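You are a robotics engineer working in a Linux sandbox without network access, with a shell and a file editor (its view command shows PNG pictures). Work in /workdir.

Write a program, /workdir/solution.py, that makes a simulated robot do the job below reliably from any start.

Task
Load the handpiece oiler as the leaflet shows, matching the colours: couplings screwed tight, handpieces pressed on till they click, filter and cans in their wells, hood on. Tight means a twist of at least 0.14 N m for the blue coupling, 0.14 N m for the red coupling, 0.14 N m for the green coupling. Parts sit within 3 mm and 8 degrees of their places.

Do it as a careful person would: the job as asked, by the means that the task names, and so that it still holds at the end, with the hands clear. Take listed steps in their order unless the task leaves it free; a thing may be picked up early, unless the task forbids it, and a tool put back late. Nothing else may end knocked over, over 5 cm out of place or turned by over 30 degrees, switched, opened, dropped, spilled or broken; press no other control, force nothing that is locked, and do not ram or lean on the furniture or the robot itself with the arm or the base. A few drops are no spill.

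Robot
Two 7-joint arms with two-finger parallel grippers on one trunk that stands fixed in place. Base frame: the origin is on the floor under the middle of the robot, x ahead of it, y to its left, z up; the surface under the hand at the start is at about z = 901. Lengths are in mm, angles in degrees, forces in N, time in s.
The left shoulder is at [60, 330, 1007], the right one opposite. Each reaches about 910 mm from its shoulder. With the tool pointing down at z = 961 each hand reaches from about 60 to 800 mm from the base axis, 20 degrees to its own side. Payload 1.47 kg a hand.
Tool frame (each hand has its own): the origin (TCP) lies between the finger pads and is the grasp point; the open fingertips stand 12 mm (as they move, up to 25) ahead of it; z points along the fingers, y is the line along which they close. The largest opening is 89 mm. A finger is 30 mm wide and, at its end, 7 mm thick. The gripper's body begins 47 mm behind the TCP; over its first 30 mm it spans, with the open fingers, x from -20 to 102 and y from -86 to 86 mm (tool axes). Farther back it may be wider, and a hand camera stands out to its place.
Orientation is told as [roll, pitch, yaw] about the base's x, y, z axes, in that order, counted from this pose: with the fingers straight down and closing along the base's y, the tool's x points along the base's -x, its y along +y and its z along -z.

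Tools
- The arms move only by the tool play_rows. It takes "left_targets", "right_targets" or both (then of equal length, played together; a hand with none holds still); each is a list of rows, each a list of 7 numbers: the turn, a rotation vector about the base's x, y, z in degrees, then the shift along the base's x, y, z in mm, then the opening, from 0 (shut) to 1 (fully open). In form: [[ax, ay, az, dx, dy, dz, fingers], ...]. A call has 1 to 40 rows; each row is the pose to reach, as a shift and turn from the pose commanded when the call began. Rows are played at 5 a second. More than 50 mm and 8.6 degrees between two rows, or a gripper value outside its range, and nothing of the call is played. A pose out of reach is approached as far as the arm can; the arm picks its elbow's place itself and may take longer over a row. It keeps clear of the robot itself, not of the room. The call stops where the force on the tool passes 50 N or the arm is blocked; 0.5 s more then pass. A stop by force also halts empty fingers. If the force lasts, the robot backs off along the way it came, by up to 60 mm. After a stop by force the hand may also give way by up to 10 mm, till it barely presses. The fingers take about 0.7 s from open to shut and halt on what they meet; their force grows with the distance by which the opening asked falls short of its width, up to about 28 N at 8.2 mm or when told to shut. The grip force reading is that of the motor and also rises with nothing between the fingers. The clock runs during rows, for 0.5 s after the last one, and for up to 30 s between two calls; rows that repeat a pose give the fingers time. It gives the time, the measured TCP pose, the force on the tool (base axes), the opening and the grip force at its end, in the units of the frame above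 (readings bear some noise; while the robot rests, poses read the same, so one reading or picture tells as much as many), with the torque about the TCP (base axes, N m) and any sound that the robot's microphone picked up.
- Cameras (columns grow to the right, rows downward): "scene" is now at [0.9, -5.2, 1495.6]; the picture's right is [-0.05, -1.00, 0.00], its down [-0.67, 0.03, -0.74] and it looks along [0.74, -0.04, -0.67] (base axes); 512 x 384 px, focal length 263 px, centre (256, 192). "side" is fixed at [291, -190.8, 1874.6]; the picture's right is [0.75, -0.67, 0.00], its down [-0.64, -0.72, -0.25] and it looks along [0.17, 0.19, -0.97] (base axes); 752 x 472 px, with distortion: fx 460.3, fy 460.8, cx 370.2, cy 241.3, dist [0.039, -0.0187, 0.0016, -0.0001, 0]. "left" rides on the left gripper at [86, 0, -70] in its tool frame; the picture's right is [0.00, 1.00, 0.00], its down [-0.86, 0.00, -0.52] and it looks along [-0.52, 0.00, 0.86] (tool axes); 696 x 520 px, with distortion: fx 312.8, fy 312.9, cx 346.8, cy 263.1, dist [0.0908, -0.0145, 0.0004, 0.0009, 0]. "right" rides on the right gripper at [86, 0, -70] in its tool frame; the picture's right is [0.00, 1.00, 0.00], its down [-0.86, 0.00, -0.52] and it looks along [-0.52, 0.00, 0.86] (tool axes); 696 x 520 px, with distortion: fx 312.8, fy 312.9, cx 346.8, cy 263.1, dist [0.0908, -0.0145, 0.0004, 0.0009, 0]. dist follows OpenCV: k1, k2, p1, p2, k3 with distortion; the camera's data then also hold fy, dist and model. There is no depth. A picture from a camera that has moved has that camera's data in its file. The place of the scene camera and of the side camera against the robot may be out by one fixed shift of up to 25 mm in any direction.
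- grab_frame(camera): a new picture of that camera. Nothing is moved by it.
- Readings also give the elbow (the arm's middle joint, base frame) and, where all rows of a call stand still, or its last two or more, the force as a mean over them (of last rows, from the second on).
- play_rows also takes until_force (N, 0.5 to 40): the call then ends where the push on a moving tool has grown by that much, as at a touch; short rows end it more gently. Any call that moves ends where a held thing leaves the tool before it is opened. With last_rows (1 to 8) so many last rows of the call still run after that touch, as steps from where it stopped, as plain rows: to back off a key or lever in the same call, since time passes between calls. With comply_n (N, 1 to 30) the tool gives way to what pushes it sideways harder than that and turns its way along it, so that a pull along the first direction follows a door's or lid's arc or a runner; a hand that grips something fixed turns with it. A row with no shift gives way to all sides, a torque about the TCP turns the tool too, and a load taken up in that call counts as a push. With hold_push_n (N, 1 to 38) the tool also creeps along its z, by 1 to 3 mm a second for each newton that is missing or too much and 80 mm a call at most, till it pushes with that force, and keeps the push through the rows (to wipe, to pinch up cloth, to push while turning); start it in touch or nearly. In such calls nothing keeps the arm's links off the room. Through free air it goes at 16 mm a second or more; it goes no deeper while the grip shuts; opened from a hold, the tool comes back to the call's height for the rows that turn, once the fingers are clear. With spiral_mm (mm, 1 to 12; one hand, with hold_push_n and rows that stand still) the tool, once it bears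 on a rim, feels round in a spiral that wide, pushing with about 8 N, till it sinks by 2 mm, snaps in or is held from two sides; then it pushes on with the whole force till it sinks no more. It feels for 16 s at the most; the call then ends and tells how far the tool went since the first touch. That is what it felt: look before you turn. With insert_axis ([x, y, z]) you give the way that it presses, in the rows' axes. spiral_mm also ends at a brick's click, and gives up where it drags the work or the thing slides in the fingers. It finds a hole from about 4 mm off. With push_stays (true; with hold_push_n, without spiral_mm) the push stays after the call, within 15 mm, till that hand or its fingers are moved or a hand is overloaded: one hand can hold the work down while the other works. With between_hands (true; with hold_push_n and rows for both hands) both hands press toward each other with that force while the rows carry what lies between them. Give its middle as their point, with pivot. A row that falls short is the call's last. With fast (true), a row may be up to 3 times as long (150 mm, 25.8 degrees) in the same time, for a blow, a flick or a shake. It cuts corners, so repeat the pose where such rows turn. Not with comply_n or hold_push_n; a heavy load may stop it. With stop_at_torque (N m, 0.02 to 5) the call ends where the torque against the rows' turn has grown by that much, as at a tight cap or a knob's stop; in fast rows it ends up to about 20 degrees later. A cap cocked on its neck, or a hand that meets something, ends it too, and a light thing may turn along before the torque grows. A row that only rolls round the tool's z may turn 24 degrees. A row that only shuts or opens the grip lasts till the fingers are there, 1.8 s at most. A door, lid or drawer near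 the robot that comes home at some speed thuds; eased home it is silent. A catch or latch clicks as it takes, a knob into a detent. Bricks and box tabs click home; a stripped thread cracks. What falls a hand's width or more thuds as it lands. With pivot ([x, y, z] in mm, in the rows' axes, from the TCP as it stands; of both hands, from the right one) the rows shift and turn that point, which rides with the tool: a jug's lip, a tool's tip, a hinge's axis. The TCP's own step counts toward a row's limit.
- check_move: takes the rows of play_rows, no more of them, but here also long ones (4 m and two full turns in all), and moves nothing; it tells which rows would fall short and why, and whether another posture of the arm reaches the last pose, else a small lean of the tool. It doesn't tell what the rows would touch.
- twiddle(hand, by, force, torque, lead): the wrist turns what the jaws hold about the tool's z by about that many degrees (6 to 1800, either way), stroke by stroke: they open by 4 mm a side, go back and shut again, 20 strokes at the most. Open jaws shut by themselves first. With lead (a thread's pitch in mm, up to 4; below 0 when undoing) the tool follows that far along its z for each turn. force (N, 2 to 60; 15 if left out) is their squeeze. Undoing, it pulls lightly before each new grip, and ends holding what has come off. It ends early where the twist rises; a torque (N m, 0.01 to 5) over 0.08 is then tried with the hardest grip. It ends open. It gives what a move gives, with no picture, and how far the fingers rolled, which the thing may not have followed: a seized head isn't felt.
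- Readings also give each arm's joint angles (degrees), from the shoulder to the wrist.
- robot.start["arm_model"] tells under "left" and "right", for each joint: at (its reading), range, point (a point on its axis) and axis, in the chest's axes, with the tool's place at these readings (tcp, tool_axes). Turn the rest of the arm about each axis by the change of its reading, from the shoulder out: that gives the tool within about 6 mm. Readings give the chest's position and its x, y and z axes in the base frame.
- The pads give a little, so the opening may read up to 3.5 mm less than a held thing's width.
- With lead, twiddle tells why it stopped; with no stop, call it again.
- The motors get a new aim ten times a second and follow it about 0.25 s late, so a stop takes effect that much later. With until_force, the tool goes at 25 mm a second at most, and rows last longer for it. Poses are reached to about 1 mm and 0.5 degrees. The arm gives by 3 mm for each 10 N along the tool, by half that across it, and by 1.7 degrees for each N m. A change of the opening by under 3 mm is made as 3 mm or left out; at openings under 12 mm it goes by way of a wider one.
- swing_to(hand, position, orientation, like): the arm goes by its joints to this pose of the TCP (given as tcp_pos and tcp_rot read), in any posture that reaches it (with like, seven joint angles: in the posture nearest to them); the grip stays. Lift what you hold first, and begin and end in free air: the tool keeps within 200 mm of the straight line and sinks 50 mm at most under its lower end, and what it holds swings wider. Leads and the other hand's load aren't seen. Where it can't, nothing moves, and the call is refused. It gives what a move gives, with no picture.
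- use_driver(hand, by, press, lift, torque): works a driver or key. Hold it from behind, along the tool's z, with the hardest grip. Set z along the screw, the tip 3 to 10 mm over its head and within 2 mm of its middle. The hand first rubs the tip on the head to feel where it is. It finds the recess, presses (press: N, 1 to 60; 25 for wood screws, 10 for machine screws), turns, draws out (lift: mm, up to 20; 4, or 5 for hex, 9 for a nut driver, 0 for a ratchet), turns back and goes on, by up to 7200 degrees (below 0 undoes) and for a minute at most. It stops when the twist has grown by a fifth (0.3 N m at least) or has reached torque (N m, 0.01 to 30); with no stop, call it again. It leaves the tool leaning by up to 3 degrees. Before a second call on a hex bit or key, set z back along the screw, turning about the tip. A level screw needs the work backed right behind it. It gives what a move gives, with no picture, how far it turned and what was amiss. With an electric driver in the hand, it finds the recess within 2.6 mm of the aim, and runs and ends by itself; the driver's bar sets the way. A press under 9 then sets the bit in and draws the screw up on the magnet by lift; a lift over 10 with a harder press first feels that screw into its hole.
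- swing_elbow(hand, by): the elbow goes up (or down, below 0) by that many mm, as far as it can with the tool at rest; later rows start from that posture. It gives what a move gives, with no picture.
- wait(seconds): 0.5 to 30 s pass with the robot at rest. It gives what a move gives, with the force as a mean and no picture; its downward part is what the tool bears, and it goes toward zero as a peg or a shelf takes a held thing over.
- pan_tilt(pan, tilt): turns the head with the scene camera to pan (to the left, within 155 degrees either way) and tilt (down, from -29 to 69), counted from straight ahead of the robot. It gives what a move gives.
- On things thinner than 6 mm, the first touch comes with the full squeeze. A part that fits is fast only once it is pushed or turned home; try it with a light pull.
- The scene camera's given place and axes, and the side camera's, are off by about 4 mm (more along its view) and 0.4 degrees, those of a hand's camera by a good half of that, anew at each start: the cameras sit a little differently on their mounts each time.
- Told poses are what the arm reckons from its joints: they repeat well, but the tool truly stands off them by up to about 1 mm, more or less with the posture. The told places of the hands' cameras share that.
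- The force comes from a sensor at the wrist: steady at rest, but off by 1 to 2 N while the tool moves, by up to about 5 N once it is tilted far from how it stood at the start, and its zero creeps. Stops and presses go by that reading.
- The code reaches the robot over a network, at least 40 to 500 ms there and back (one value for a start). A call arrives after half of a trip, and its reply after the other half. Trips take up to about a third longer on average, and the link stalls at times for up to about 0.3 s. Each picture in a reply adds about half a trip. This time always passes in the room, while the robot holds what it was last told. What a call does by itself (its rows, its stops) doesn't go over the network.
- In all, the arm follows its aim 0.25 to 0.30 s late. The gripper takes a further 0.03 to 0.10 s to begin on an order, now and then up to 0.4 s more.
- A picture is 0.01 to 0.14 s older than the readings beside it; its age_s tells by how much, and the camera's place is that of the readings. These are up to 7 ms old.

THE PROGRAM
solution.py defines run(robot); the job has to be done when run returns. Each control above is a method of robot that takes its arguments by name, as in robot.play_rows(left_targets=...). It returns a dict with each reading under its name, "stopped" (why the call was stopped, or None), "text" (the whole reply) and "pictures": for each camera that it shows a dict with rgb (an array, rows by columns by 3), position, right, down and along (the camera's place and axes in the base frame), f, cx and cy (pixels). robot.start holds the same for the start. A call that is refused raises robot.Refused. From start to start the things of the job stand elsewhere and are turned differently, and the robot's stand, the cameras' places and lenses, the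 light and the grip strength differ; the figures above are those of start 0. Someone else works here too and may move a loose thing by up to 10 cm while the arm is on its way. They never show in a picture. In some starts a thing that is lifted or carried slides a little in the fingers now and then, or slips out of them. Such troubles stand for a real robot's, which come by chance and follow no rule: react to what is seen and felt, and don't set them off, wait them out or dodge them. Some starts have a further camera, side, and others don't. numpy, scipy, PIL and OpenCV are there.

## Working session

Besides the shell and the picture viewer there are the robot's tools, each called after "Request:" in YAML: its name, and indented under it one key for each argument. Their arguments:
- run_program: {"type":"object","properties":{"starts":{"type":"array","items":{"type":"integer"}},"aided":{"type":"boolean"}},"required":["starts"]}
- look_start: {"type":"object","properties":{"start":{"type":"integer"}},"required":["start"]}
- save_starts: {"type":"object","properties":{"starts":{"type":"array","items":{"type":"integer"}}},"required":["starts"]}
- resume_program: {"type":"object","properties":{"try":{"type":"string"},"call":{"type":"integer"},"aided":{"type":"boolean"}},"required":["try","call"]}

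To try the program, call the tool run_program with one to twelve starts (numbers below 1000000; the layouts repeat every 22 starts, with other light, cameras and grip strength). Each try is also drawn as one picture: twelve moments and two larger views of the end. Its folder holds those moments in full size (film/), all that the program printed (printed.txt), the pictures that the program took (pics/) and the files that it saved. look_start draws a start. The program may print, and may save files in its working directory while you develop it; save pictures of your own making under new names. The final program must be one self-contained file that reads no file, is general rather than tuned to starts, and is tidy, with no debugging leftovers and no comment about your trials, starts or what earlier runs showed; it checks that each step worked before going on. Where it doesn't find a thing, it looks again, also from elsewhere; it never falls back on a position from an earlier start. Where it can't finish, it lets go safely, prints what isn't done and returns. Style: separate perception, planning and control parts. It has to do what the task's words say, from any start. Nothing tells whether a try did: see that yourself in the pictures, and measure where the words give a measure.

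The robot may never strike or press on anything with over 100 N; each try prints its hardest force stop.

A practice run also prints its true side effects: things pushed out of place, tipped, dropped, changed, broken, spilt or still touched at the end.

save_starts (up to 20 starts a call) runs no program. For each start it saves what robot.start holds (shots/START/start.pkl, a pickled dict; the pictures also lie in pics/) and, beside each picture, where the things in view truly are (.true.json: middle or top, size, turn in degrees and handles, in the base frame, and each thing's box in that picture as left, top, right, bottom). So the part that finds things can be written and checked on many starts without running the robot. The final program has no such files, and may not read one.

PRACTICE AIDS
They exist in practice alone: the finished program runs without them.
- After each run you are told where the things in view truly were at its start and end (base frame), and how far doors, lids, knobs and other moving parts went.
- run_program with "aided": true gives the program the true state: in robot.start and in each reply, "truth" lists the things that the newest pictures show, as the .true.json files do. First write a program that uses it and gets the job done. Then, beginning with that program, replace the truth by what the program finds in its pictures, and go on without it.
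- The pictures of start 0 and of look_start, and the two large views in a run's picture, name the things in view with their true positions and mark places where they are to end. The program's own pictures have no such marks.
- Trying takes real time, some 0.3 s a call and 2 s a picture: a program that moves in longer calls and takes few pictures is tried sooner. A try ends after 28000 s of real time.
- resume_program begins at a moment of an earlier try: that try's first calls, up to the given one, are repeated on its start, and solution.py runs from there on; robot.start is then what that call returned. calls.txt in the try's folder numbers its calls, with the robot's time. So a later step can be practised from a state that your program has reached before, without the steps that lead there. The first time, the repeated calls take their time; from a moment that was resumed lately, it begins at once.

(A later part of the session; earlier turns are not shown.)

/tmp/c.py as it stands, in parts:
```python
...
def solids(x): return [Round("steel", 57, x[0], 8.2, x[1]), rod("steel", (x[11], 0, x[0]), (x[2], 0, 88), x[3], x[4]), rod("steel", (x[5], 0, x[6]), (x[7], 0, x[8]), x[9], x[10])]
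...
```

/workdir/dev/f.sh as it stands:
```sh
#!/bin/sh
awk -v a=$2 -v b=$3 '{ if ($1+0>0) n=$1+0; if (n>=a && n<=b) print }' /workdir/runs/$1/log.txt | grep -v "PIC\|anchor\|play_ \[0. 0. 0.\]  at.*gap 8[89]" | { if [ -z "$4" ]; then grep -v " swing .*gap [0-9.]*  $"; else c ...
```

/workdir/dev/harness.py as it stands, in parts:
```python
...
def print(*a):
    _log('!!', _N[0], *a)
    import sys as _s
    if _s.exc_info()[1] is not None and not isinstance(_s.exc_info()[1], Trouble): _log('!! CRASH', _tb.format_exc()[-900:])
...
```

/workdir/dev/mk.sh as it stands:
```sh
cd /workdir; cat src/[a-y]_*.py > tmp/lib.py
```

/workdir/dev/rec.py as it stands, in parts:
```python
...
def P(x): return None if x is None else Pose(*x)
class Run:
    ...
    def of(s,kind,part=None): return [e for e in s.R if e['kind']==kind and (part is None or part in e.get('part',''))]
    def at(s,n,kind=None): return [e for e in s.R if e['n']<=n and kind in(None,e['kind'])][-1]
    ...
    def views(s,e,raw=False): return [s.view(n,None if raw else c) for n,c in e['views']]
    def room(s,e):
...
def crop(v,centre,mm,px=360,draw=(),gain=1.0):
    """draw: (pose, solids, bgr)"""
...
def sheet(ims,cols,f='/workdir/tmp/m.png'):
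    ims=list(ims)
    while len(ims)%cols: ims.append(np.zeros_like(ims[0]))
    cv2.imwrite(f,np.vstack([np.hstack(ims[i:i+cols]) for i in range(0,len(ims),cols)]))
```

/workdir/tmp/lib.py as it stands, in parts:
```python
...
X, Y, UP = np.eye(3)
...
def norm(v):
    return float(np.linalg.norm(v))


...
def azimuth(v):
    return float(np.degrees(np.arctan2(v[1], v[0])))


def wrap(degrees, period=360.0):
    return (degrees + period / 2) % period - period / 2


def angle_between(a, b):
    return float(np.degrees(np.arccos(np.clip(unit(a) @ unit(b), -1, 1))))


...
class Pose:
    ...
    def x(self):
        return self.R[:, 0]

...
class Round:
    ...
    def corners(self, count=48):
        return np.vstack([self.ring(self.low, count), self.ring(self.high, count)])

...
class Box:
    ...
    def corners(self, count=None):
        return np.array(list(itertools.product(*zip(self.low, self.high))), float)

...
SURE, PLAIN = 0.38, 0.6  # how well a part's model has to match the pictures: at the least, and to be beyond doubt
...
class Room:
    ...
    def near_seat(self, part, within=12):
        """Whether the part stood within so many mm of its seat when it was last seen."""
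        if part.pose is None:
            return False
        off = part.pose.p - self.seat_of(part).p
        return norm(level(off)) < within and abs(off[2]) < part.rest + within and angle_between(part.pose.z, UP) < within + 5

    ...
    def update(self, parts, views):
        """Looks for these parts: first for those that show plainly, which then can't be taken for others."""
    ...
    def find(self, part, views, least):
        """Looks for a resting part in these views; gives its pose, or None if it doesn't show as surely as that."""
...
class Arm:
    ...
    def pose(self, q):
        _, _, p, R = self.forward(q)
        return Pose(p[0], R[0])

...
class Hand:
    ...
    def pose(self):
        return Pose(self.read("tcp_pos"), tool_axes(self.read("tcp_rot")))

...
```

```bash
cd /workdir && cat src/q_plan.py
```

```text
ARM_RADIUS = 70.0
ROOMY = 8.0


class Variety:
    """Stirs numbers a little, and more after each trouble, so that a new attempt differs from the last."""

    def __init__(self):
        self.amount, self.chance = 0.0, np.random.default_rng(0)

    def stir(self, values, scale=1.0):
        return values + self.amount * np.asarray(scale) * (self.chance.random(np.shape(values)) - 0.5)


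@lru_cache(maxsize=64)
def hand_clouds(gap):
    """The hand as clouds of points, each with the distance that it has to keep from things."""
    fingers = finger_boxes(gap)
    return ([(box.skin(7), 1.2) for box in fingers[:2]] + [(box.skin(11), 1.5) for box in fingers[2:]]
            + [(solid.skin(16), 4.0) for solid in PALM])


def part_clouds(part, in_tool):
    return [(in_tool.at(solid.skin()), 1.0) for solid in part.solids]


def slack(clouds, places, axes, things, most):
    """For many poses: by how much the clouds clear the things, up to most. Below 0 they are too near."""
    least = np.broadcast_to(most, len(places)).astype(float)
    for points, margin in clouds:
        middle = points.mean(0)
        radius = np.linalg.norm(points - middle, axis=1).max()
        live = np.flatnonzero(least > -ROOMY)
        middles = places[live] + axes[live] @ middle
        for thing in things if len(live) else ():
            local = thing.pose.local(middles)
            hub, extent = local.mean(0), norm(np.ptp(local, axis=0))
            keep = margin + thing.margin
            for solid in thing.solids:
                if solid.distance(hub) - extent - radius - keep > least.max():
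                    continue
                near = live[solid.distance(local) - radius - keep < least[live]]
                if len(near):
                    cloud = thing.pose.local(places[near, None] + points @ axes[near].transpose(0, 2, 1))
                    least[near] = np.minimum(least[near], solid.distance(cloud).min(1) - keep)
    return np.maximum(least, -ROOMY)


def arm_slack(arm, q, things):
    balls = arm.balls(q)
    return np.min([t.distance(balls).min(1) - t.margin for t in things], 0) - ARM_RADIUS


def arm_as_thing(arm, q, tool, gap):
    """An arm with its hand, as something for the other arm and its camera to get round."""
    joints = tool.local(arm.spine(q)[0])
    links = [rod("white", a - 45 * unit(b - a), b + 45 * unit(b - a), 58) for a, b in zip(joints, joints[1:])]
    return Thing("arm", finger_boxes(gap) + PALM + links, tool, margin=25)


class Grips:
    """The ways to hold a part: tool poses in its frame, for each style of grip at each spin about its axis."""

    def __init__(self, part):
        tip = fingertip(part.width)
        radius = part.width / 2
        flat_sided = part.kind not in ("coupling", "handpiece", "filter", "can")
        depths = (14.6, 18, 22) if flat_sided else sorted({radius - 9.5, radius - 6, radius - 2, max(radius - 2, 14.6)})
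        shank = np.outer(np.arange(*part.shank, 0.5), UP)
        enough = min(20, 0.7 * np.ptp(part.shank))
        tools, quality, back = [], [], []
        for lean, height, depth in itertools.product(range(-130, 131, 10), part.finger_heights, depths):
            R = tool_down(0, lean)
            side = 1 if lean >= 0 else -1
            corners = np.array([[-PAD_HALF_WIDTH, 0, tip], [PAD_HALF_WIDTH, 0, tip]]) @ R.T
            tool = Pose([side * (depth - (side * corners[:, 0]).max()), 0, height - corners[:, 2].min()], R)
            x, _, z = tool.local(shank).T
            held = 0.5 * np.sum((np.abs(x) < PAD_HALF_WIDTH - 2) & (z < tip - 1.5) & (z > tip - PAD_LENGTH + 2))
            if held >= 0.45 * enough and (lean or depth >= 13):
                tools.append(tool)
                quality.append(min(held / enough, 1) + 0.3 * min(depth / 12, 1))
                back.append(max(55, part.height - height + 20))
        spins = [Pose(R=turn(a * UP)) for a in range(0, 360, 180 if flat_sided else 15)]
        self.shape = (len(tools), len(spins))
        self.places, self.axes = stacked([spin @ tool for tool in tools for spin in spins])
        self.quality = np.array(quality)
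        self.off_palm = slack(hand_clouds(part.width)[8:], self.places, self.axes, [Thing("", part.solids, Pose(), 0)], 1) > 0
        self.back = np.repeat(back, len(spins))


def by_its_ends(part):
    """A lying part taken as an upright block, whose two ends the fingers are to hold."""
    radius = part.width / 2
    across = unit(np.cross(part.pose.z, UP))
    R = axes_along(np.cross(across, part.pose.z), across)
    pose = Pose(part.pose.at(part.height / 2 * UP) - radius * R[:, 2], R)
    block = Box(part.colour, (-radius, -part.height / 2, 0), (radius, part.height / 2, 2 * radius))
    return Part(part.name, [block], pose, kind=f"lying {part.kind}", width=part.height, shank=(radius - 4, radius + 4),
                finger_heights=(2.2, 6))


@dataclass
class Hold:
    """Where a hand works on a part: its pose there, drawn back from it, and with the part lifted."""
    side: str
    pose: Pose
    back: Pose
    back_joints: np.ndarray
    lifted: Pose
    lifted_joints: np.ndarray
    width: float
    opening: float


class Holds:
    """Many tool poses, each rated for each arm by the room round it and the ease of reaching it."""

    def __init__(self, arms, places, axes, back, lift, gaps, things, usable=True):
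        self.places, self.axes, self.lift, self.gaps = places, axes, lift * UP, gaps
        self.back = np.reshape(back, (-1, 1)) * unit(UP - axes[:, :, 2])
        self.room = np.where(usable, ROOMY, -ROOMY)
        for gap, shift in ([(max(gaps), share * self.back) for share in (0, 0.3, 0.6, 1)]
                           + [(min(gaps), share * self.lift) for share in (0, 0.5, 1)]):
            self.room = slack(hand_clouds(gap), places + shift, axes, things, self.room)
            self.room[self.room < 0] = -ROOMY
        self.merit, self.joints = {}, {}
        for side, arm in arms.items():
            self.merit[side] = np.full(len(places), -np.inf)
            self.joints[side] = np.zeros((2, len(places), 7))
            free = np.flatnonzero(self.room >= 0)
            if len(free):
                self._reach(side, arm, free, things)

    def _reach(self, side, arm, free, things):
        q, ease = arm.solve(self.places[free], self.axes[free])
        for k, shift in enumerate((self.back, self.lift)):
            self.joints[side][k, free], there = arm.track(q, (self.places + shift)[free], self.axes[free])
            ease = np.minimum(ease, there)
        lean = np.degrees(np.arccos(np.clip(-self.axes[free, 2, 2], -1, 1)))
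        stretch = np.linalg.norm(self.places[free] - arm.shoulder, axis=1)
        merit = (0.4 * self.room[free] / ROOMY + 1.5 * np.minimum(ease, 0.4) - lean / 150 - stretch / 1500
                 - np.abs(q[:, 6]) / 2000 - np.abs(self.axes[free, 2, 1]))
        self.merit[side][free] = np.where((ease >= 0) & (arm_slack(arm, q, things) >= 0), merit, -np.inf)

    def hold(self, side, index):
        pose = Pose(self.places[index], self.axes[index])
        back_joints, lifted_joints = self.joints[side][:, index]
        return Hold(side, pose, pose.shifted(self.back[index]), back_joints, pose.shifted(self.lift), lifted_joints,
                    min(self.gaps), max(self.gaps))

    def best(self):
        side = max(self.merit, key=lambda s: self.merit[s].max())
        index = self.merit[side].argmax()
        return self.hold(side, index) if np.isfinite(self.merit[side][index]) else None


@dataclass
class Move:
    """One hand takes a part and sets it down elsewhere."""
    part: Part
    take: Hold
    leave: Hold
    merit: float
    to_seat: bool = False

    @property
    def goal(self):
        return self.leave.pose @ self.take.pose.inv() @ self.part.pose


class Planner:
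    """Chooses grips, places to change a grip, viewpoints and routes."""

    def __init__(self, room, arms, variety):
        self.room, self.arms, self.variety = room, arms, variety
        self.grips = {}

    def next_move(self, part):
        """The move that takes a part to its seat, or else a step nearer to that; None if there is none."""
        things = self.room.things(part)
        brushing = [replace(t, margin=-9) if t.name == "leaflet" else t for t in things if t.name != "cloth"]
        move = self._advance(part, 16, things) or self._advance(part, 8, things) or self._advance(part, 9, brushing)
        if move:
            return move
        near = self.loose_near(part.centre, part)
        for blocking in [[other] for other in near[:3]] + [near[:2], near]:
            move = self.move_away(blocking, part.centre)
            if move and self._advance(part, 9, [t for t in brushing if t not in blocking]):
                return move
        return None

    def _advance(self, part, spare, things):
        takes, seat = (self._holds(part, pose, spare, things)
                       for pose in (part.pose, self.room.seat_of(part).shifted(part.rest * UP)))
        move = self._pair(part, takes, seat)
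        if move:
            return replace(move, to_seat=True)
        move = takes.best() and self._regrip(part, takes, seat, spare, things)
        if not move and abs(part.pose.z[2]) < 0.8:
            move = self._lay_anew(part, part, seat, spare, things)
            if not move and part.height + spare < WIDEST_GAP:
                move = self._lay_anew(part, by_its_ends(part), seat, spare, things)
        return move

    def loose_near(self, point, but):
        """The loose parts round a point, the nearest first."""
        loose = [p for p in self.room.parts if p is not but and p.pose is not None and not self.room.at_seat(p)]
        return sorted((p for p in loose if p.distance(point) < 220), key=lambda p: p.distance(point))

    def move_away(self, parts, point):
        """A move that takes one of these parts away from a point."""
        for part in parts:
            things = self.room.things(part)
            takes = self._holds(part, part.pose, 10, things)
            for spot in self._free_spots(part, point)[:6] if takes.best() else ():
                move = self._pair(part, takes, self._holds(part, self._resting(part, spot, part.pose.R), 10, things))
                if move:
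                    return move
        return None

    def _holds(self, part, pose, spare, things):
        if part.kind not in self.grips:
            self.grips[part.kind] = Grips(part)
        grips = self.grips[part.kind]
        axes = pose.R @ grips.axes
        usable = grips.off_palm & (np.abs(axes[:, 2, 1]) < 0.55) & (axes[:, 2, 2] < -0.15)
        return Holds(self.arms, pose.at(grips.places), axes, grips.back, self.lift(part, pose),
                     (part.width, part.width + spare), things, usable)

    def lift(self, part, pose):
        """How far a part has to go straight up to be free."""
        over_handpieces = part.kind == "hood" and self.room.oiler.distance(pose.p) < 25
        return part.solids[1].high[2] + 5 if over_handpieces else 45.0

    def _pair(self, part, takes, leaves):
        """The best grip that works at both ends; a round part may be spun in between."""
        grips = self.grips[part.kind]
        spins = grips.shape[1]
        same = np.where(np.eye(spins), 0, 0 if part.kind in ("coupling", "filter", "can", "hood") else -np.inf)
        moves = []
        for side in self.arms:
            a, b = (self.variety.stir(holds.merit[side]).reshape(grips.shape) for holds in (takes, leaves))
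            merit = grips.quality[:, None, None] + a[:, :, None] + b[:, None] + same
            style, i, j = np.unravel_index(merit.argmax(), merit.shape)
            if np.isfinite(merit.max()):
                moves.append(Move(part, takes.hold(side, style * spins + i), leaves.hold(side, style * spins + j),
                                  merit.max()))
        return max(moves, key=lambda move: move.merit, default=None)

    def _free_spots(self, part, shun=None):
        """Bare places on the table in front of the robot, the roomiest and most central first."""
        spots = np.array([[x, y, self.room.table.pose.p[2]] for x in (310, 350, 390, 430) for y in range(-300, 301, 60)])
        free = np.min([t.distance(spots + 5 * UP) + 50 * (t is self.room.board)
                       for t in self.room.things(part, self.room.table)], 0)
        if shun is not None:
            free = np.minimum(free, np.linalg.norm(spots - shun, axis=1) - 90)
        order = np.argsort(0.15 * np.linalg.norm(spots[:, :2] - [400, 0], axis=1) - np.minimum(free, 120))
        return spots[order][free[order] > (130 if part.kind == "hood" else 85)]

    @staticmethod
    def _resting(part, spot, R):
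        pose = Pose(spot - level(R[:, 2]) * part.height / 2, R)
        return pose.shifted((spot[2] - lowest_point(part, pose)) * UP)

    def _regrip(self, part, takes, seat, spare, things):
        """A move that stands the part on a free spot from where it can go to its seat."""
        options = []
        for spot in self._free_spots(part)[:10]:
            for yaw in (0, 60, -60) if part.kind in ("handpiece", "hood") else (0,):
                there = self._holds(part, Pose(spot, turn(yaw * UP)), spare, things)
                first, second = self._pair(part, takes, there), self._pair(part, there, seat)
                if first and second:
                    options.append((first.merit + second.merit, first))
            if len(options) >= 3:
                break
        return max(options, key=lambda option: option[0])[1] if options else None

    def _lay_anew(self, part, held, seat, spare, things):
        """A move that lays a lying part on a free spot, if can be so that it can go to its seat from there.

        held is the part as the fingers are to take it.
        """
        takes = self._holds(held, held.pose, spare, things)
        shoulders = sorted((arm.shoulder for arm in self.arms.values()), key=lambda at: norm(at - seat.places[0]))
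        flat = turn_onto(part.pose.z, unit(level(part.pose.z))) @ held.pose.R
        moves = []
        for askew, spot, shoulder in itertools.product((0, 50, -50, 110, -110), self._free_spots(part)[:6], shoulders):
            if not takes.best() or len(moves) > 14:
                break
            spin = turn((azimuth(shoulder - spot) + askew - azimuth(part.pose.z)) * UP)
            move = self._pair(held, takes, self._holds(held, self._resting(held, spot, spin @ flat), spare, things))
            if move:
                moves.append(replace(move, part=part))
                if self._pair(part, self._holds(part, moves[-1].goal, spare, things), seat):
                    return moves[-1]
        return max(moves, key=lambda move: move.merit, default=None)

    def put_aside(self, side, part, tool):
        """A hold for setting a held part down on a free spot, standing or lying as is nearer to how it is held."""
        flat = min((UP, unit(level(part.pose.z))), key=lambda axis: angle_between(axis, part.pose.z))
        R = turn_onto(part.pose.z, flat) @ part.pose.R
        tools = [self._resting(part, spot, turn(yaw * UP) @ R) @ part.pose.inv() @ tool
                 for spot in self._free_spots(part)[:8] for yaw in range(0, 360, 30)]
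        holds = (Holds({side: self.arms[side]}, *stacked([t.shifted(rise * UP) for t in tools]), part.height, 45,
                       (part.width, part.width + 16), self.room.things(part)).best() for rise in (4, 20) if tools)
        return next(filter(None, holds), None)

    def can_set_down(self, side, part, tool):
        return Holds({side: self.arms[side]}, *stacked([tool]), 40, 0, (part.width, part.width + 8),
                     self.room.things(part)).best() is not None

    def screwing_hold(self, coupling):
        """A hold straight over a coupling on its stud, and the longest stroke that the wrist has room for."""
        sides = np.arange(0, 360, 15)
        point = self.room.seat_of(coupling).p + (6 + fingertip(coupling.width)) * UP
        holds = Holds(self.arms, *stacked([Pose(point, tool_down(a)) for a in sides]), 45, 0,
                      (coupling.width, coupling.width + 14), self.room.things(coupling))
        merits = dict(holds.merit)
        for stroke in (120, 90, 60, 30):
            swept = range(-stroke // 15, 1)
            for side, merit in merits.items():
                arm = self.arms[side]
                wrist_free = np.abs(holds.joints[side][0, :, 6] + stroke * arm.axes[6] @ arm.tool.z) < 140
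                holds.merit[side] = np.where(wrist_free, np.mean([np.roll(merit, -k) for k in swept], 0), -np.inf)
            if holds.best():
                return holds.best(), stroke
        return None, 0

    def swivelling_move(self, handpiece, by):
        """A move that turns a handpiece on its coupling by this angle."""
        return self._pair(handpiece, *(self._holds(handpiece, handpiece.pose.turned(a * UP), 12, self.room.things(handpiece))
                                       for a in (0, by)))

    def pressing_hold(self, handpiece):
        """A hold with the shut fingertips on the crown of a handpiece that sits on its coupling."""
        crown = handpiece.pose.at(self.room.scale * CROWN)
        for lean in (0, 5, 10, 15, 20):
            tools = [Pose(crown - fingertip(0) * R[:, 2], R) for R in (tool_down(a, lean) for a in range(0, 360, 15))]
            hold = Holds(self.arms, *stacked(tools), 25, 0, (0,), self.room.things(handpiece)).best()
            if hold:
                return hold
        return None


def viewpoints(arm, joints, mount, targets, slopes, earlier, things, subject, variety):
    """Tool poses with postures from which the hand's camera sees some points freely, and from other sides than before.

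    slopes is the range of angles from the vertical, earlier are the cameras' places so far. The best come first.
    """
    in_picture = unit([(x, y, 1) for x, y in ((0, 0.35), (0, 0.05), (0, -0.3), (-0.35, -0.3), (0.35, -0.3))])
    tools = [tool_down(side, lean) for side in range(0, 360, 15) for lean in (-30, -15, 0, 15, 30, 45, 60)]
    options = [(R, -R @ mount.R @ ray, distance) for R in tools for ray in in_picture for distance in (220, 270, 330, 400)]
    axes, backs, distances = (np.array(column) for column in zip(*options))
    slope = np.degrees(np.arccos(backs[:, 2]))
    axes, backs, distances = (a[(slope > slopes[0]) & (slope < slopes[1])] for a in (axes, backs, distances))
    target = np.mean(targets, 0)
    eyes = target + distances[:, None] * backs
    places = eyes - axes @ mount.p
    to_eyes = eyes[:, None] - targets
    x, y, z = np.moveaxis(-to_eyes @ axes @ mount.R, -1, 0)
    framed = ((np.abs(y / z + 0.05) < 0.6) & (np.abs(x / z) < np.where(y / z > 0.05, 0.25, 0.9))).all(1)
    lines = targets + to_eyes * np.geomspace(10 / distances, 1, 40)[..., None, None]
    in_sight = np.min([t.distance(lines if t.name == "arm" else lines[11:]).min((0, 2)) for t in things
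                       if t is not subject and t.name not in ("table", "board", "peg")], 0)
    room = slack(hand_clouds(WIDEST_GAP), places, axes, things, np.where(framed & (in_sight > -3), 50, -ROOMY))
    free = np.flatnonzero(room > 20)
    if not len(free):
        return []
    q, ease = arm.solve(places[free], axes[free])
    apart = np.degrees(np.arccos(np.clip(backs[free] @ unit(np.reshape(earlier, (-1, 3)) - target).T, -1, 1)))
    merit = (np.minimum(in_sight[free], 18) / 12 + apart.min(1, initial=60) / 40 + np.minimum(ease, 0.4) + room[free] / 100
             - np.abs(q - joints).max(1) / 400 - np.abs(q[:, 4]) / 150 - distances[free] / 250)
    merit[(ease < 0.1) | (arm_slack(arm, q, things) < 20) | (q[:, 5] < 15)] = -np.inf
    best = np.argsort(-variety.stir(merit))[:30:6]
    return [(Pose(places[free[k]], axes[free[k]]), q[k]) for k in best if np.isfinite(merit[k])]


def route(arm, start, goal, clouds, things, keep_up=None):
    """Postures to swing through from start to goal, as clear of things as can be; None if there is no way.

    keep_up is a direction in the tool frame that has to stay near the vertical.
    """
    def room_at(q):
        return np.minimum(slack(clouds, *arm.forward(q)[2:], things, 45), arm_slack(arm, q, things) + 15)

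    def costs(nodes, pairs, clearance):
        legs = [np.linspace(nodes[i], nodes[j], int(np.abs(nodes[i] - nodes[j]) @ [10, 10, 6, 8, 4, 4, 2] / 20) + 4)
                for i, j in pairs]
        q = np.vstack(legs)
        room, axes = room_at(q), arm.forward(q)[3]
        tipped = np.zeros(len(q)) if keep_up is None else np.degrees(np.arccos(np.clip((axes @ keep_up)[:, 2], -1, 1)))
        for leg in np.split(np.arange(len(q)), np.cumsum([len(leg) for leg in legs])[:-1]):
            ends, gone = leg[[0, -1]], 0.5 * np.maximum(np.arange(len(leg)) - 5, 0) - 1
            needed = np.minimum(np.minimum(room[ends[0]] + gone, room[ends[1]] + gone[::-1]), clearance)
            fine = (room[leg] >= needed).all() and (room[leg] < -2).sum() < 6 and tipped[leg].max() < tipped[ends].max() + 12
            yield 15 + len(leg) + (((45 - room[leg]) / 10) ** 2).sum() if fine else np.inf

    def over_the_way():
        ends = arm.forward([start, goal])[2]
        for share in (0, 1, 0.35, 0.65):
            q, place = start + share * (goal - start), ends[0] + share * (ends[1] - ends[0])
            inward = unit(level(arm.shoulder - place))
            shifts = ((60, 0), (130, 0), (60, 70), (130, 100), (210, 0), (210, 140))[::1 if share in (0, 1) else 3]
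            places = np.array([place + rise * UP + pull * inward for rise, pull in shifts])
            axes = np.tile(arm.pose(q).R, (len(places), 1, 1))
            postures, ease = arm.track(np.tile(q, (len(places), 1)), places, axes, steps=10)
            postures = np.vstack([postures[ease > -0.7], arm.raised(q, 5), arm.raised(q, 11)])
            yield from postures[arm.allows(postures) & (room_at(postures) > 14)]

    def round_the_ends():
        scatter = np.random.default_rng(0).uniform(-1, 1, (120, 7)) * [1, 1, 0.3, 1.5, 2, 2, 3]
        for q, spread in itertools.product((start, goal), (5, 12, 25)):
            postures = q + spread * scatter
            yield from postures[np.argsort(-room_at(postures) * arm.allows(postures))[:4]]

    def straightened(a, b):
        """The postures after a up to b, with more between them where the tool's way is much bent."""
        places = arm.forward(np.linspace(a, b, 7))[2]
        stray = np.linalg.norm(places - np.linspace(places[0], places[-1], 7), axis=1).max()
        if stray < 90 and places[:, 2].min() > places[[0, -1], 2].min() - 20:
            return [b]
        return straightened(a, (a + b) / 2) + straightened((a + b) / 2, b)

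    nodes = [start, goal]
    if next(costs(nodes, [(0, 1)], 14)) < 130:
        return straightened(start, goal)
    for stopovers, clearance in ((over_the_way, 14), (round_the_ends, 6)):
        nodes += stopovers()
        pairs = list(itertools.combinations(range(len(nodes)), 2))
        graph = np.full((len(nodes), len(nodes)), np.inf)
        graph[tuple(np.transpose(pairs))] = list(costs(nodes, pairs, clearance))
        onward = dijkstra(graph, directed=False, indices=1, return_predecessors=True)[1]
        way, at = [], 0
        while onward[at] >= 0:
            way += straightened(nodes[at], nodes[onward[at]])
            at = onward[at]
        if way:
            return way
    return None
```

```bash
cd /workdir && cat src/c_view.py; sh dev/f.sh 017_start56 715 760 | cut -c1-180
```

```text
# ======================================================================================
# Perception
# ======================================================================================

# Hue, its spread, and the least and greatest saturation.
HUES = {"red": (0, 14, 0.40, 2), "yellow": (45, 12, 0.45, 2), "green": (140, 20, 0.34, 2),
        "teal": (187, 14, 0.21, 0.62), "blue": (220, 11, 0.42, 2), "purple": (275, 18, 0.28, 2),
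        "cream": (33, 22, 0.065, 0.3), "cloth": (192, 16, 0.36, 2)}


def ramp(value, low, high):
    return np.clip((value - low) / (high - low), 0, 1)


class View:
    """One picture with its camera."""

    def __init__(self, picture):
        self.told = self.camera = Pose(picture["position"], axes_along(picture["along"], picture["right"]))
        self.focal = np.array([picture["f"], picture.get("fy", picture["f"])])
        self.centre = np.array([picture["cx"], picture["cy"]])
        self.lens = np.array(picture.get("dist", np.zeros(5)), float)
        self.rgb = self._balanced(cv2.GaussianBlur(np.asarray(picture["rgb"], np.float32), (0, 0), 0.6))
        self.hsv = cv2.cvtColor(cv2.GaussianBlur(self.rgb, (0, 0), 0.6), cv2.COLOR_RGB2HSV)
        self.grey = self.rgb.mean(2)
        self.size = np.array(self.rgb.shape[1::-1])
        self.open = np.ones(self.rgb.shape[:2], np.float32)
        self._shares = {}

    @staticmethod
    def _balanced(rgb):
        """Takes out the colour cast, judged by the bright, greyish parts of the picture."""
        sample = rgb[::6, ::6].reshape(-1, 3) + 1
        light = sample.mean(1)
        tint = sample / light[:, None]
        plain = (np.ptp(tint, axis=1) < 0.4) & (sample.max(1) < 250) & (light >= np.median(light))
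        return rgb / np.median(tint[plain], 0).astype(np.float32) if plain.sum() > 200 else rgb

    def pixels(self, rays):
        """Pixels of points given in the camera's own frame."""
        x, y = np.moveaxis(np.clip(rays[..., :2] / np.maximum(rays[..., 2:], 1e-3), -1.9, 1.9), -1, 0)
        k1, k2, p1, p2, k3 = self.lens
        r2 = np.minimum(x * x + y * y, 3.6)
        gain = 1 + r2 * (k1 + r2 * (k2 + r2 * k3))
        bent = np.stack([x * gain + 2 * p1 * x * y + p2 * (r2 + 2 * x * x),
                         y * gain + p1 * (r2 + 2 * y * y) + 2 * p2 * x * y], -1)
        return bent * self.focal + self.centre

    def project(self, points):
        return self.pixels(self.camera.local(points))

    def rays(self, pixels):
        K = np.array([[self.focal[0], 0, self.centre[0]], [0, self.focal[1], self.centre[1]], [0, 0, 1]])
        flat = cv2.undistortPoints(np.asarray(pixels, float).reshape(-1, 1, 2), K, self.lens)[:, 0]
        return unit(np.column_stack([flat, np.ones(len(flat))]) @ self.camera.R.T)

    def on_level(self, pixels, z):
        rays = self.rays(pixels)
        return self.camera.p + rays * ((z - self.camera.p[2]) / np.minimum(rays[:, 2:], -1e-3))

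    def share(self, colour):
        """How surely each pixel has this colour, from 0 to 1."""
        if colour not in self._shares:
            hue, spread, least, most = HUES[colour]
            h, s, v = cv2.split(self.hsv)
            self._shares[colour] = (ramp(np.abs(wrap(h - hue)), spread + 6, spread - 2) * ramp(s * v, 3, 8)
                                    * ramp(s, 0.78 * least, 1.22 * least) * ramp(s, most, 0.8 * most)).astype(np.float32)
        return self._shares[colour]

    def ride_on(self, tool, mount, gap):
        """Makes this a hand camera's view: sets its true place and blanks out the hand."""
        self.camera = tool @ mount
        self.open[:] = 1
        for box in finger_boxes(gap) + [Box("white", (-27, -86, -62), (27, 86, -46))]:
            self.open[self.covered_by(tool.at(box.corners()), 3)] = 0

    def covered_by(self, corners, grown):
        """Rows and columns of the pixels within so many pixels of a convex solid's outline."""
        seen = self.camera.local(corners)
        hull = cv2.convexHull(np.round(self.pixels(seen)).astype(np.int32))
        low, high = (np.clip(edge, 0, self.size) for edge in (hull.min((0, 1)) - grown, hull.max((0, 1)) + grown + 1))
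        mask = np.zeros((high - low)[::-1], np.uint8)
        if mask.size and (seen[:, 2] > 5).all():
            hull = (hull - low).astype(np.int32)
            cv2.polylines(cv2.fillConvexPoly(mask, hull, 1), [hull], True, 1, 2 * grown)
        return rows + low[1], columns + low[0]

    @cached_property
    def pixel_rays(self):
        """The ray through each pixel, in the camera's own frame."""
        columns, rows = np.meshgrid(*((np.arange(60) + 0.5) * n / 60 - 0.5 for n in self.size))
        rays = self.rays(np.dstack([columns, rows])) @ self.camera.R
        return cv2.resize(rays.reshape(60, 60, 3).astype(np.float32), tuple(self.size))


class Sight:
    """A view with how far it sees past some things, and where those show a given colour."""

    def __init__(self, view, things, colour=None):
        self.view, self.depth, self.alike = view, 1e4 * view.open, np.zeros_like(view.open)
        for thing in things:
            for solid in opaque(thing):
                at = view.covered_by(thing.pose.at(solid.corners(16)), 2 if solid.colour == colour else 1)
                eye = (thing.pose @ solid.frame).inv() @ view.camera
                rays = eye.R.astype(np.float32) @ view.pixel_rays[at].T + 1e-7
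                low, high = np.float32(solid.bounds - eye.p)[..., None]
                self.depth[at] = np.minimum(self.depth[at], np.minimum(low / rays, high / rays).max(0) + 5)
                self.alike[at] += solid.colour == colour

    def sees(self, points, solid=None):
        """The pixels of points, and whether each is in sight and, if it is on a solid's outline, stands out there."""
        pixels = self.view.project(points)
        seen = sample(self.depth, np.round(pixels)) > np.linalg.norm(points - self.view.camera.p, axis=-1)
        if solid and not isinstance(solid, Band):
            seen &= sample(self.alike, pixels) == 0
        return pixels, seen


def coloured(thing):
    return [s for s in thing.solids if s.colour in HUES]


def opaque(thing):
    return [s for s in thing.solids if s.colour != "clear"]


def sample(image, pixels, outside=0.0):
    """Values of a picture at pixels of any array shape."""
    pixels = np.asarray(pixels, np.float32)
    flat = pixels.reshape(-1, 2)
    grid = np.resize(flat, (len(flat) // 1024 + 1, 1024, 2))
    values = cv2.remap(image, grid, None, cv2.INTER_LINEAR, borderValue=(outside,) * 3)
    return values.reshape(-1, *image.shape[2:])[:len(flat)].reshape(pixels.shape[:-1] + image.shape[2:])


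def front_arcs(band, eyes, shares):
    """For each eye: points at z = 0 on the side of a band that faces it, at shares (-1 to 1) of the way to its flanks."""
    half = np.arccos(np.minimum(band.radius / np.hypot(eyes[:, 0], eyes[:, 1]), 0.999))
    angles = np.arctan2(eyes[:, 1], eyes[:, 0])[:, None] + np.outer(half, shares)
    return band.radius * np.dstack([np.cos(angles), np.sin(angles), 0 * angles])


def outline(view, pose, solid, spacing=3.0):
    """Points (in the thing's frame) round what shows of a solid, and their outward normals in the picture."""
    corners = solid.corners()
    if isinstance(solid, Band):
        front = front_arcs(solid, pose.local([view.camera.p]), np.linspace(-1, 1, 24))[0]
        corners = np.vstack([front + solid.high * UP, front[::-1] + solid.low * UP])
    seen = view.camera.local(pose.at(corners))
    flat = (seen[:, :2] / np.maximum(seen[:, 2:], 20) * view.focal).astype(np.float32)
    order = np.arange(len(flat)) if isinstance(solid, Band) else cv2.convexHull(flat, returnPoints=False)[:, 0]
    loop = np.append(order, order[0])
    sides = np.diff(flat[loop], axis=0)
    run = np.append(0, np.cumsum(np.linalg.norm(sides, axis=1)))
    count = int(np.clip(run[-1] / spacing, 12, 90))
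    at = (np.arange(count) + 0.5) / count * run[-1]
    points = np.column_stack([np.interp(at, run, c) for c in corners[loop].T])
    along = unit(sides[np.clip(np.searchsorted(run, at) - 1, 0, len(sides) - 1)])
    return points, np.column_stack([along[:, 1], -along[:, 0]])


def peak_of(steps, strength, merit):
    """Per row: where the strength peaks, to a fraction of a step, at the peak of most merit; and that merit."""
    peaks = (strength >= np.roll(strength, 1, 1)) & (strength >= np.roll(strength, -1, 1))
    peaks[:, :2] = peaks[:, -2:] = False
    best = np.clip((merit * peaks).argmax(1), 2, len(steps) - 3)
    rows = np.arange(len(best))
    before, here, after = (strength[rows, best + k] for k in (-2, 0, 2))
    shift = np.clip((after - before) / np.maximum(2 * here - before - after, 1e-6), -1.5, 1.5)
    return steps[best] + shift * (steps[1] - steps[0]), (merit * peaks)[rows, best]


def edge_strength(view, lines):
    """How fast the colour changes along lines of pixels."""
    return np.linalg.norm(ndimage.gaussian_filter1d(sample(view.rgb, lines), 1.0, axis=-2, order=1), axis=-1)


def find_edges(view, pixels, normals, colour, reach):
    """Along each normal: how far off the border of the colour (any edge, for greys) lies, and whether there is one."""
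    steps = np.arange(-reach - 2, reach + 2.01, 0.5)
    lines = pixels[:, None] + steps[:, None] * normals[:, None]
    strength = edge_strength(view, lines)
    merit = np.sqrt(strength) * np.exp(-0.5 * (steps / reach) ** 2)
    if colour in HUES:
        share = sample(view.share(colour), lines)
        merit *= np.pad(np.maximum(share[:, :-8] - share[:, 8:], 0), ((0, 0), (4, 4))) ** 2
    offset, merit = peak_of(steps, strength, merit)
    return offset, (merit > (0.25 if colour in HUES else 1.2)) & ((lines > 1) & (lines < view.size - 2)).all((1, 2))


 find_seated sure 0.62
 find oil can foot [694.9 16.5 935.7] tilt 0.6 az -1 yaw -5.1 seatoff [-0.4 -0.1 1.4] | TRUE(721) err [0.5 -0.5 -1.1] tilt 0 yaw -9
 load DONE oil can
====== 721 splash hood
 find splash hood foot [560.5 170.6 950.1] tilt 103.3 az -5 yaw -4.7 | TRUE(727) err [-109.5 3. -38.3] tilt 0 yaw -5
 next_move splash hood: l lean 6 cam -4 open 61 -> l lean 19 cam -135 open 61 seat False merit 2.3
728 1502 l play_ [0. 0. 0.] at [775.3 152.4 1135.1] F [-0.5 0.8 1.0] gap 60.8 
729 1503 l swing at [721.0 161.9 1048.7] q [16 31 -2 66 0 68 7] gap 63.2 stopped (left hand): the force on the tool passed its limit at 71 N (the readings are from after the stop);
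!! 729 Trouble: the left arm fell short of its goal (stopped (left hand): the force on the tool passed its limit at 71 N (the readings are from after the stop); the commanded pose 
730 1505 l swing at [553.2 439.3 1172.9] q [-7 -2 -5 90 0 80 2] gap 62.4 {'stops so far': '1 the hardest at 71 N'}
731 1507 l swing at [299.7 520.3 1199.7] q [-37 -36 -1 113 0 93 -3] gap 62.4 {'stops so far': '1 the hardest at 71 N'}
732 1509 l swing at [400.3 324.5 1169.7] q [1 -60 0 148 -2 47 2] gap 62.4 {'stops so far': '1 the hardest at 71 N'}
736 1514 l swing at [398.0 74.4 1169.7] q [50 -33 2 129 -39 59 65] gap 88.4 {'stops so far': '1 the hardest at 71 N'}
739 1517 l swing at [542.8 75.6 1169.2] q [34 -8 1 105 -23 55 43] gap 88.4 {'stops so far': '1 the hardest at 71 N'}
742 1520 l swing at [521.8 147.9 1169.3] q [23 -28 2 136 -60 25 70] gap 88.4 {'stops so far': '1 the hardest at 71 N'}
745 1524 l swing at [538.0 324.6 1170.0] q [1 -28 0 127 -1 40 1] gap 88.4 {'stops so far': '1 the hardest at 71 N'}
748 1527 l swing at [299.1 519.7 1199.7] q [-37 -36 -1 113 0 93 -3] gap 88.4 {'stops so far': '1 the hardest at 71 N'}
749 1529 r swing at [393.9 -338.3 1169.6] q [-2 -61 0 148 2 48 -3] gap 88.8 {'stops so far': '1 the hardest at 71 N'}
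752 1533 r swing at [404.3 -68.0 1170.1] q [52 -31 0 128 -40 59 66] gap 88.8 {'stops so far': '1 the hardest at 71 N'}
755 1536 r swing at [538.1 -63.4 1169.9] q [36 -8 1 105 -24 56 45] gap 88.8 {'stops so far': '1 the hardest at 71 N'}
758 1540 r swing at [517.6 -153.0 1170.3] q [23 -30 2 137 -58 25 69] gap 88.8 {'stops so far': '1 the hardest at 71 N'}
```

```bash
cd /workdir && sh dev/mk.sh && cat dev/t_held.py | head -30; cat > dev/t_hood.py <<'EOF'
import os; os.environ['OMP_NUM_THREADS']='1'
import sys; sys.path[:0]=['/workdir/dev']
from rec import *
from multiprocessing import Pool
cv2.setNumThreads(1)
def mid(p,pose):
    l=np.vstack([s.corners(24) for s in p.solids]); return pose.at((l.min(0)+l.max(0))/2)
S=[]
fp=lib.find_part
def spy(*a,**k):
    r=fp(*a,**k); S.append(r[1]); return r
lib.find_part=spy
def one(d):
    r=Run(d); out=[]; seen=set()
    for e in r.of('find','hood'):
        if e['n'] in seen or 'splash hood' not in e['truth']: continue
        seen.add(e['n']); room=r.room(e); p=room.P[e['part']]; t=e['truth'][p.name]
        if room.near_seat(p): continue
        V=r.views(e); was=p.lost; S.clear()
        room.update([p],V)
        if p.lost: out.append('%d%s LOST %s'%(e['n'],'L' if was else '',np.round(np.array(S)*100).astype(int)))
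        else: out.append('%d%s e%.1f t%.0f y%.1f s%d'%(e['n'],'L' if was else '',norm(mid(p,p.pose)-t['centre']),angle_between(p.pose.z,UP)-t['tilt'],wrap(azimuth(p.pose.x)-t['yaw']-90,180),S[-1]*100))
    return os.path.basename(d),out
if __name__=='__main__':
    D=[d for a in sys.argv[1:] for d in sorted(glob.glob('/workdir/runs/'+a))]
    with Pool(2) as pool:
        for n,out in pool.imap(one,D): print(n,'; '.join(out))
EOF
time python3 dev/t_hood.py '017_*' '016_*'
```

```text
import os; os.environ['OMP_NUM_THREADS']='1'
import sys,time; sys.path[:0]=['/workdir/dev']
from rec import *
from multiprocessing import Pool
def mid(p,pose):
    l=np.vstack([s.corners(24) for s in p.solids]); return pose.at((l.min(0)+l.max(0))/2)
def setup(r,e):
    room=r.room(e); p=room.P[e['part']]; v=r.views(e); side=v[-1].side
    return room,p,room.sights(v[:-1],p,[r.armthing(e,side)])+room.sights(v[-1:],p),P(e['tool'])
def one(d):
    r=Run(d); out=[]; st=[]
    for e in r.of('held'):
        room,p,S,tool=setup(r,e); t=e['truth'][p.name]
        o=e['truth']['handpiece oiler']; off=room.oiler.pose.p-[*o['centre'][:2],o['foot_top_z'][0]]
        c=t['centre']+off
        pose,s=find_held(S,p,tool)
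        a,b=mid(p,p.pose)-c,mid(p,pose)-c; ta,tb=(angle_between(x.z,UP)-t['tilt'] for x in(p.pose,pose))
        st.append((p.kind,norm(a[:2]),norm(b[:2]),a[2],b[2],ta,tb,s))
        if max(norm(a),norm(b))>3.2 or max(abs(ta),abs(tb))>2.2 or s<.5: out.append('%d %s v%d prior %s %.0f fit %s %.0f s%.2f'%(e['n'],p.name,len(S),a,ta,b,tb,s))
    return os.path.basename(d),out,st
if __name__=='__main__':
    A=[]
    with Pool(2) as pool:
        for n,out,st in pool.imap(one,[d for a in sys.argv[1:] for d in sorted(glob.glob('/workdir/runs/'+a))]):
            A+=st
            if out: print(n,'; '.join(out))
    for k in('coupling','handpiece','filter','can','hood'):
        a=np.array([s[1:] for s in A if s[0]==k])
        if len(a): print(k,len(a),'rms xy0 xy z0 z t0 t',np.sqrt((a[:,:6]**2).mean(0)).round(2).tolist(),'sure',np.percentile(a[:,6],[0,50]).round(2).tolist())
017_start46 33L e1.8 t0 y0.2 s86; 795 e1.1 t0 y-0.4 s86; 962 e1.1 t0 y0.1 s90
017_start47 33L e1.4 t0 y-0.1 s83; 822 e1.9 t0 y0.1 s92
017_start53 33L e2.0 t0 y-0.5 s78; 738 e1.4 t0 y-0.2 s82
017_start55 33L e2.2 t0 y0.6 s74; 750 e0.7 t0 y0.2 s82; 808 e1.9 t0 y0.2 s91
017_start56 33L e3.3 t0 y-0.6 s60; 727 e116.0 t103 y0.3 s82; 770 LOST [ 7 27  7 27]; 803L e1.1 t0 y-1.0 s68; 811 e3.2 t0 y-0.4 s86; 852L e3.2 t0 y-0.1 s68; 859 e3.2 t0 y-0.4 s77
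017_start57 33L e1.3 t0 y-0.1 s93; 647 e1.8 t0 y-0.9 s93
017_start58 33L e2.4 t0 y1.2 s55; 679 e1.6 t0 y-0.2 s84
017_start59 33L e1.7 t0 y0.2 s72; 868 e1.1 t0 y0.0 s80
017_start62 33L e1.8 t0 y0.8 s71; 728 e0.9 t0 y0.8 s89
017_start63 33L e3.0 t0 y-0.5 s70; 701 e3.4 t0 y-0.4 s96
017_start64 33L e1.3 t0 y-0.7 s74; 949 e93.7 t98 y0.0 s74
017_start66 33L e1.1 t0 y0.5 s85; 834 e1.3 t0 y0.5 s87
016_start10 27L e1.8 t0 y-0.5 s75; 827 e1.6 t0 y-0.4 s93
016_start11 27L e1.9 t0 y-0.0 s73; 61L e1.9 t0 y0.2 s75; 95L e1.8 t0 y0.2 s69; 129L e1.9 t0 y-0.1 s78; 163L e1.7 t0 y-0.3 s78; 198L e1.7 t0 y-0.3 s78
016_start14 27L LOST [72 33 72 33]; 107L LOST [71 61 71 61]; 152L LOST [73 53 73 53]; 240L LOST [64 50 64 50]; 349L LOST [36 64 36 64]; 386L e3.1 t-0 y1.5 s45
016_start15 27L e0.7 t0 y0.1 s92; 166L e0.7 t0 y-0.8 s91; 744L e0.8 t0 y0.2 s91; 956 e1.0 t0 y0.3 s92
016_start17 27L e2.6 t0 y0.2 s80; 729L e2.6 t0 y0.3 s78; 743 e2.6 t0 y-0.3 s82
016_start19 27L e3.1 t0 y-0.3 s73; 202L e3.0 t0 y-0.9 s63; 745 e3.6 t0 y-0.4 s79; 845L LOST [74 73 74 73]; 851 e3.8 t0 y-1.3 s80
016_start2 27L e1.2 t0 y-1.2 s84; 174L e1.4 t0 y-1.2 s85; 700 e0.4 t0 y1.8 s71; 861 e1.1 t0 y2.0 s85; 959L LOST [35 29 35 29]; 966L LOST [50 43 50 43]; 973 LOST [ 0 22  0 22]; 1000L LOST [10 29 10 29]; 1007L LOST [88 42 88 42]; 1013 e1.0 t0 y-0.5 s89
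016_start21 27L e1.3 t0 y-0.3 s80; 69L e1.3 t0 y0.3 s82; 711 e1.3 t0 y0.2 s82
016_start22 27L e1.2 t0 y1.5 s70; 665L e1.2 t0 y1.7 s70; 870 e1.2 t0 y0.4 s80; 959L LOST [69 65 69 65]; 966 e118.0 t90 y-0.9 s43; 997L LOST [69 79 69 79]; 1005 e0.9 t0 y0.2 s93
016_start27 27L e1.8 t0 y0.1 s87; 686 e1.8 t0 y-0.3 s88
016_start3 27L e1.3 t0 y-0.5 s79; 59L e1.7 t0 y-0.3 s84; 91L e1.4 t0 y-0.3 s86; 124L e1.4 t0 y-0.4 s82; 158L e1.8 t0 y-0.4 s81; 192L e1.7 t0 y-0.1 s80
016_start30 27L e2.4 t0 y-0.2 s70; 715 e1.4 t0 y-0.3 s74
real	0m42.240s
user	1m16.127s
sys	0m1.620s
```

```bash
cd /workdir && cat > tmp/x.py <<'EOF'
import sys; sys.path[:0]=['/workdir/dev']
from rec import *
ims=[]
for run,n in(('017_start56',727),('017_start64',949)):
    r=Run(run); e=[x for x in r.of('find','hood') if x['n']<=n][-1]; room=r.room(e); p=room.P[e['part']]
    V=r.views(e); pose=room.find(p,V,PLAIN)
    for v in V:
        ims.append(crop(v,p.pose.at([0,0,80]),130,400,[(x,p.solids[:k],c) for x,k,c in((p.pose,2,(0,255,0)),(pose,1,(0,0,255))) if x]))
sheet(ims,4)
EOF
python3 tmp/x.py
```

```text
(no output)
```

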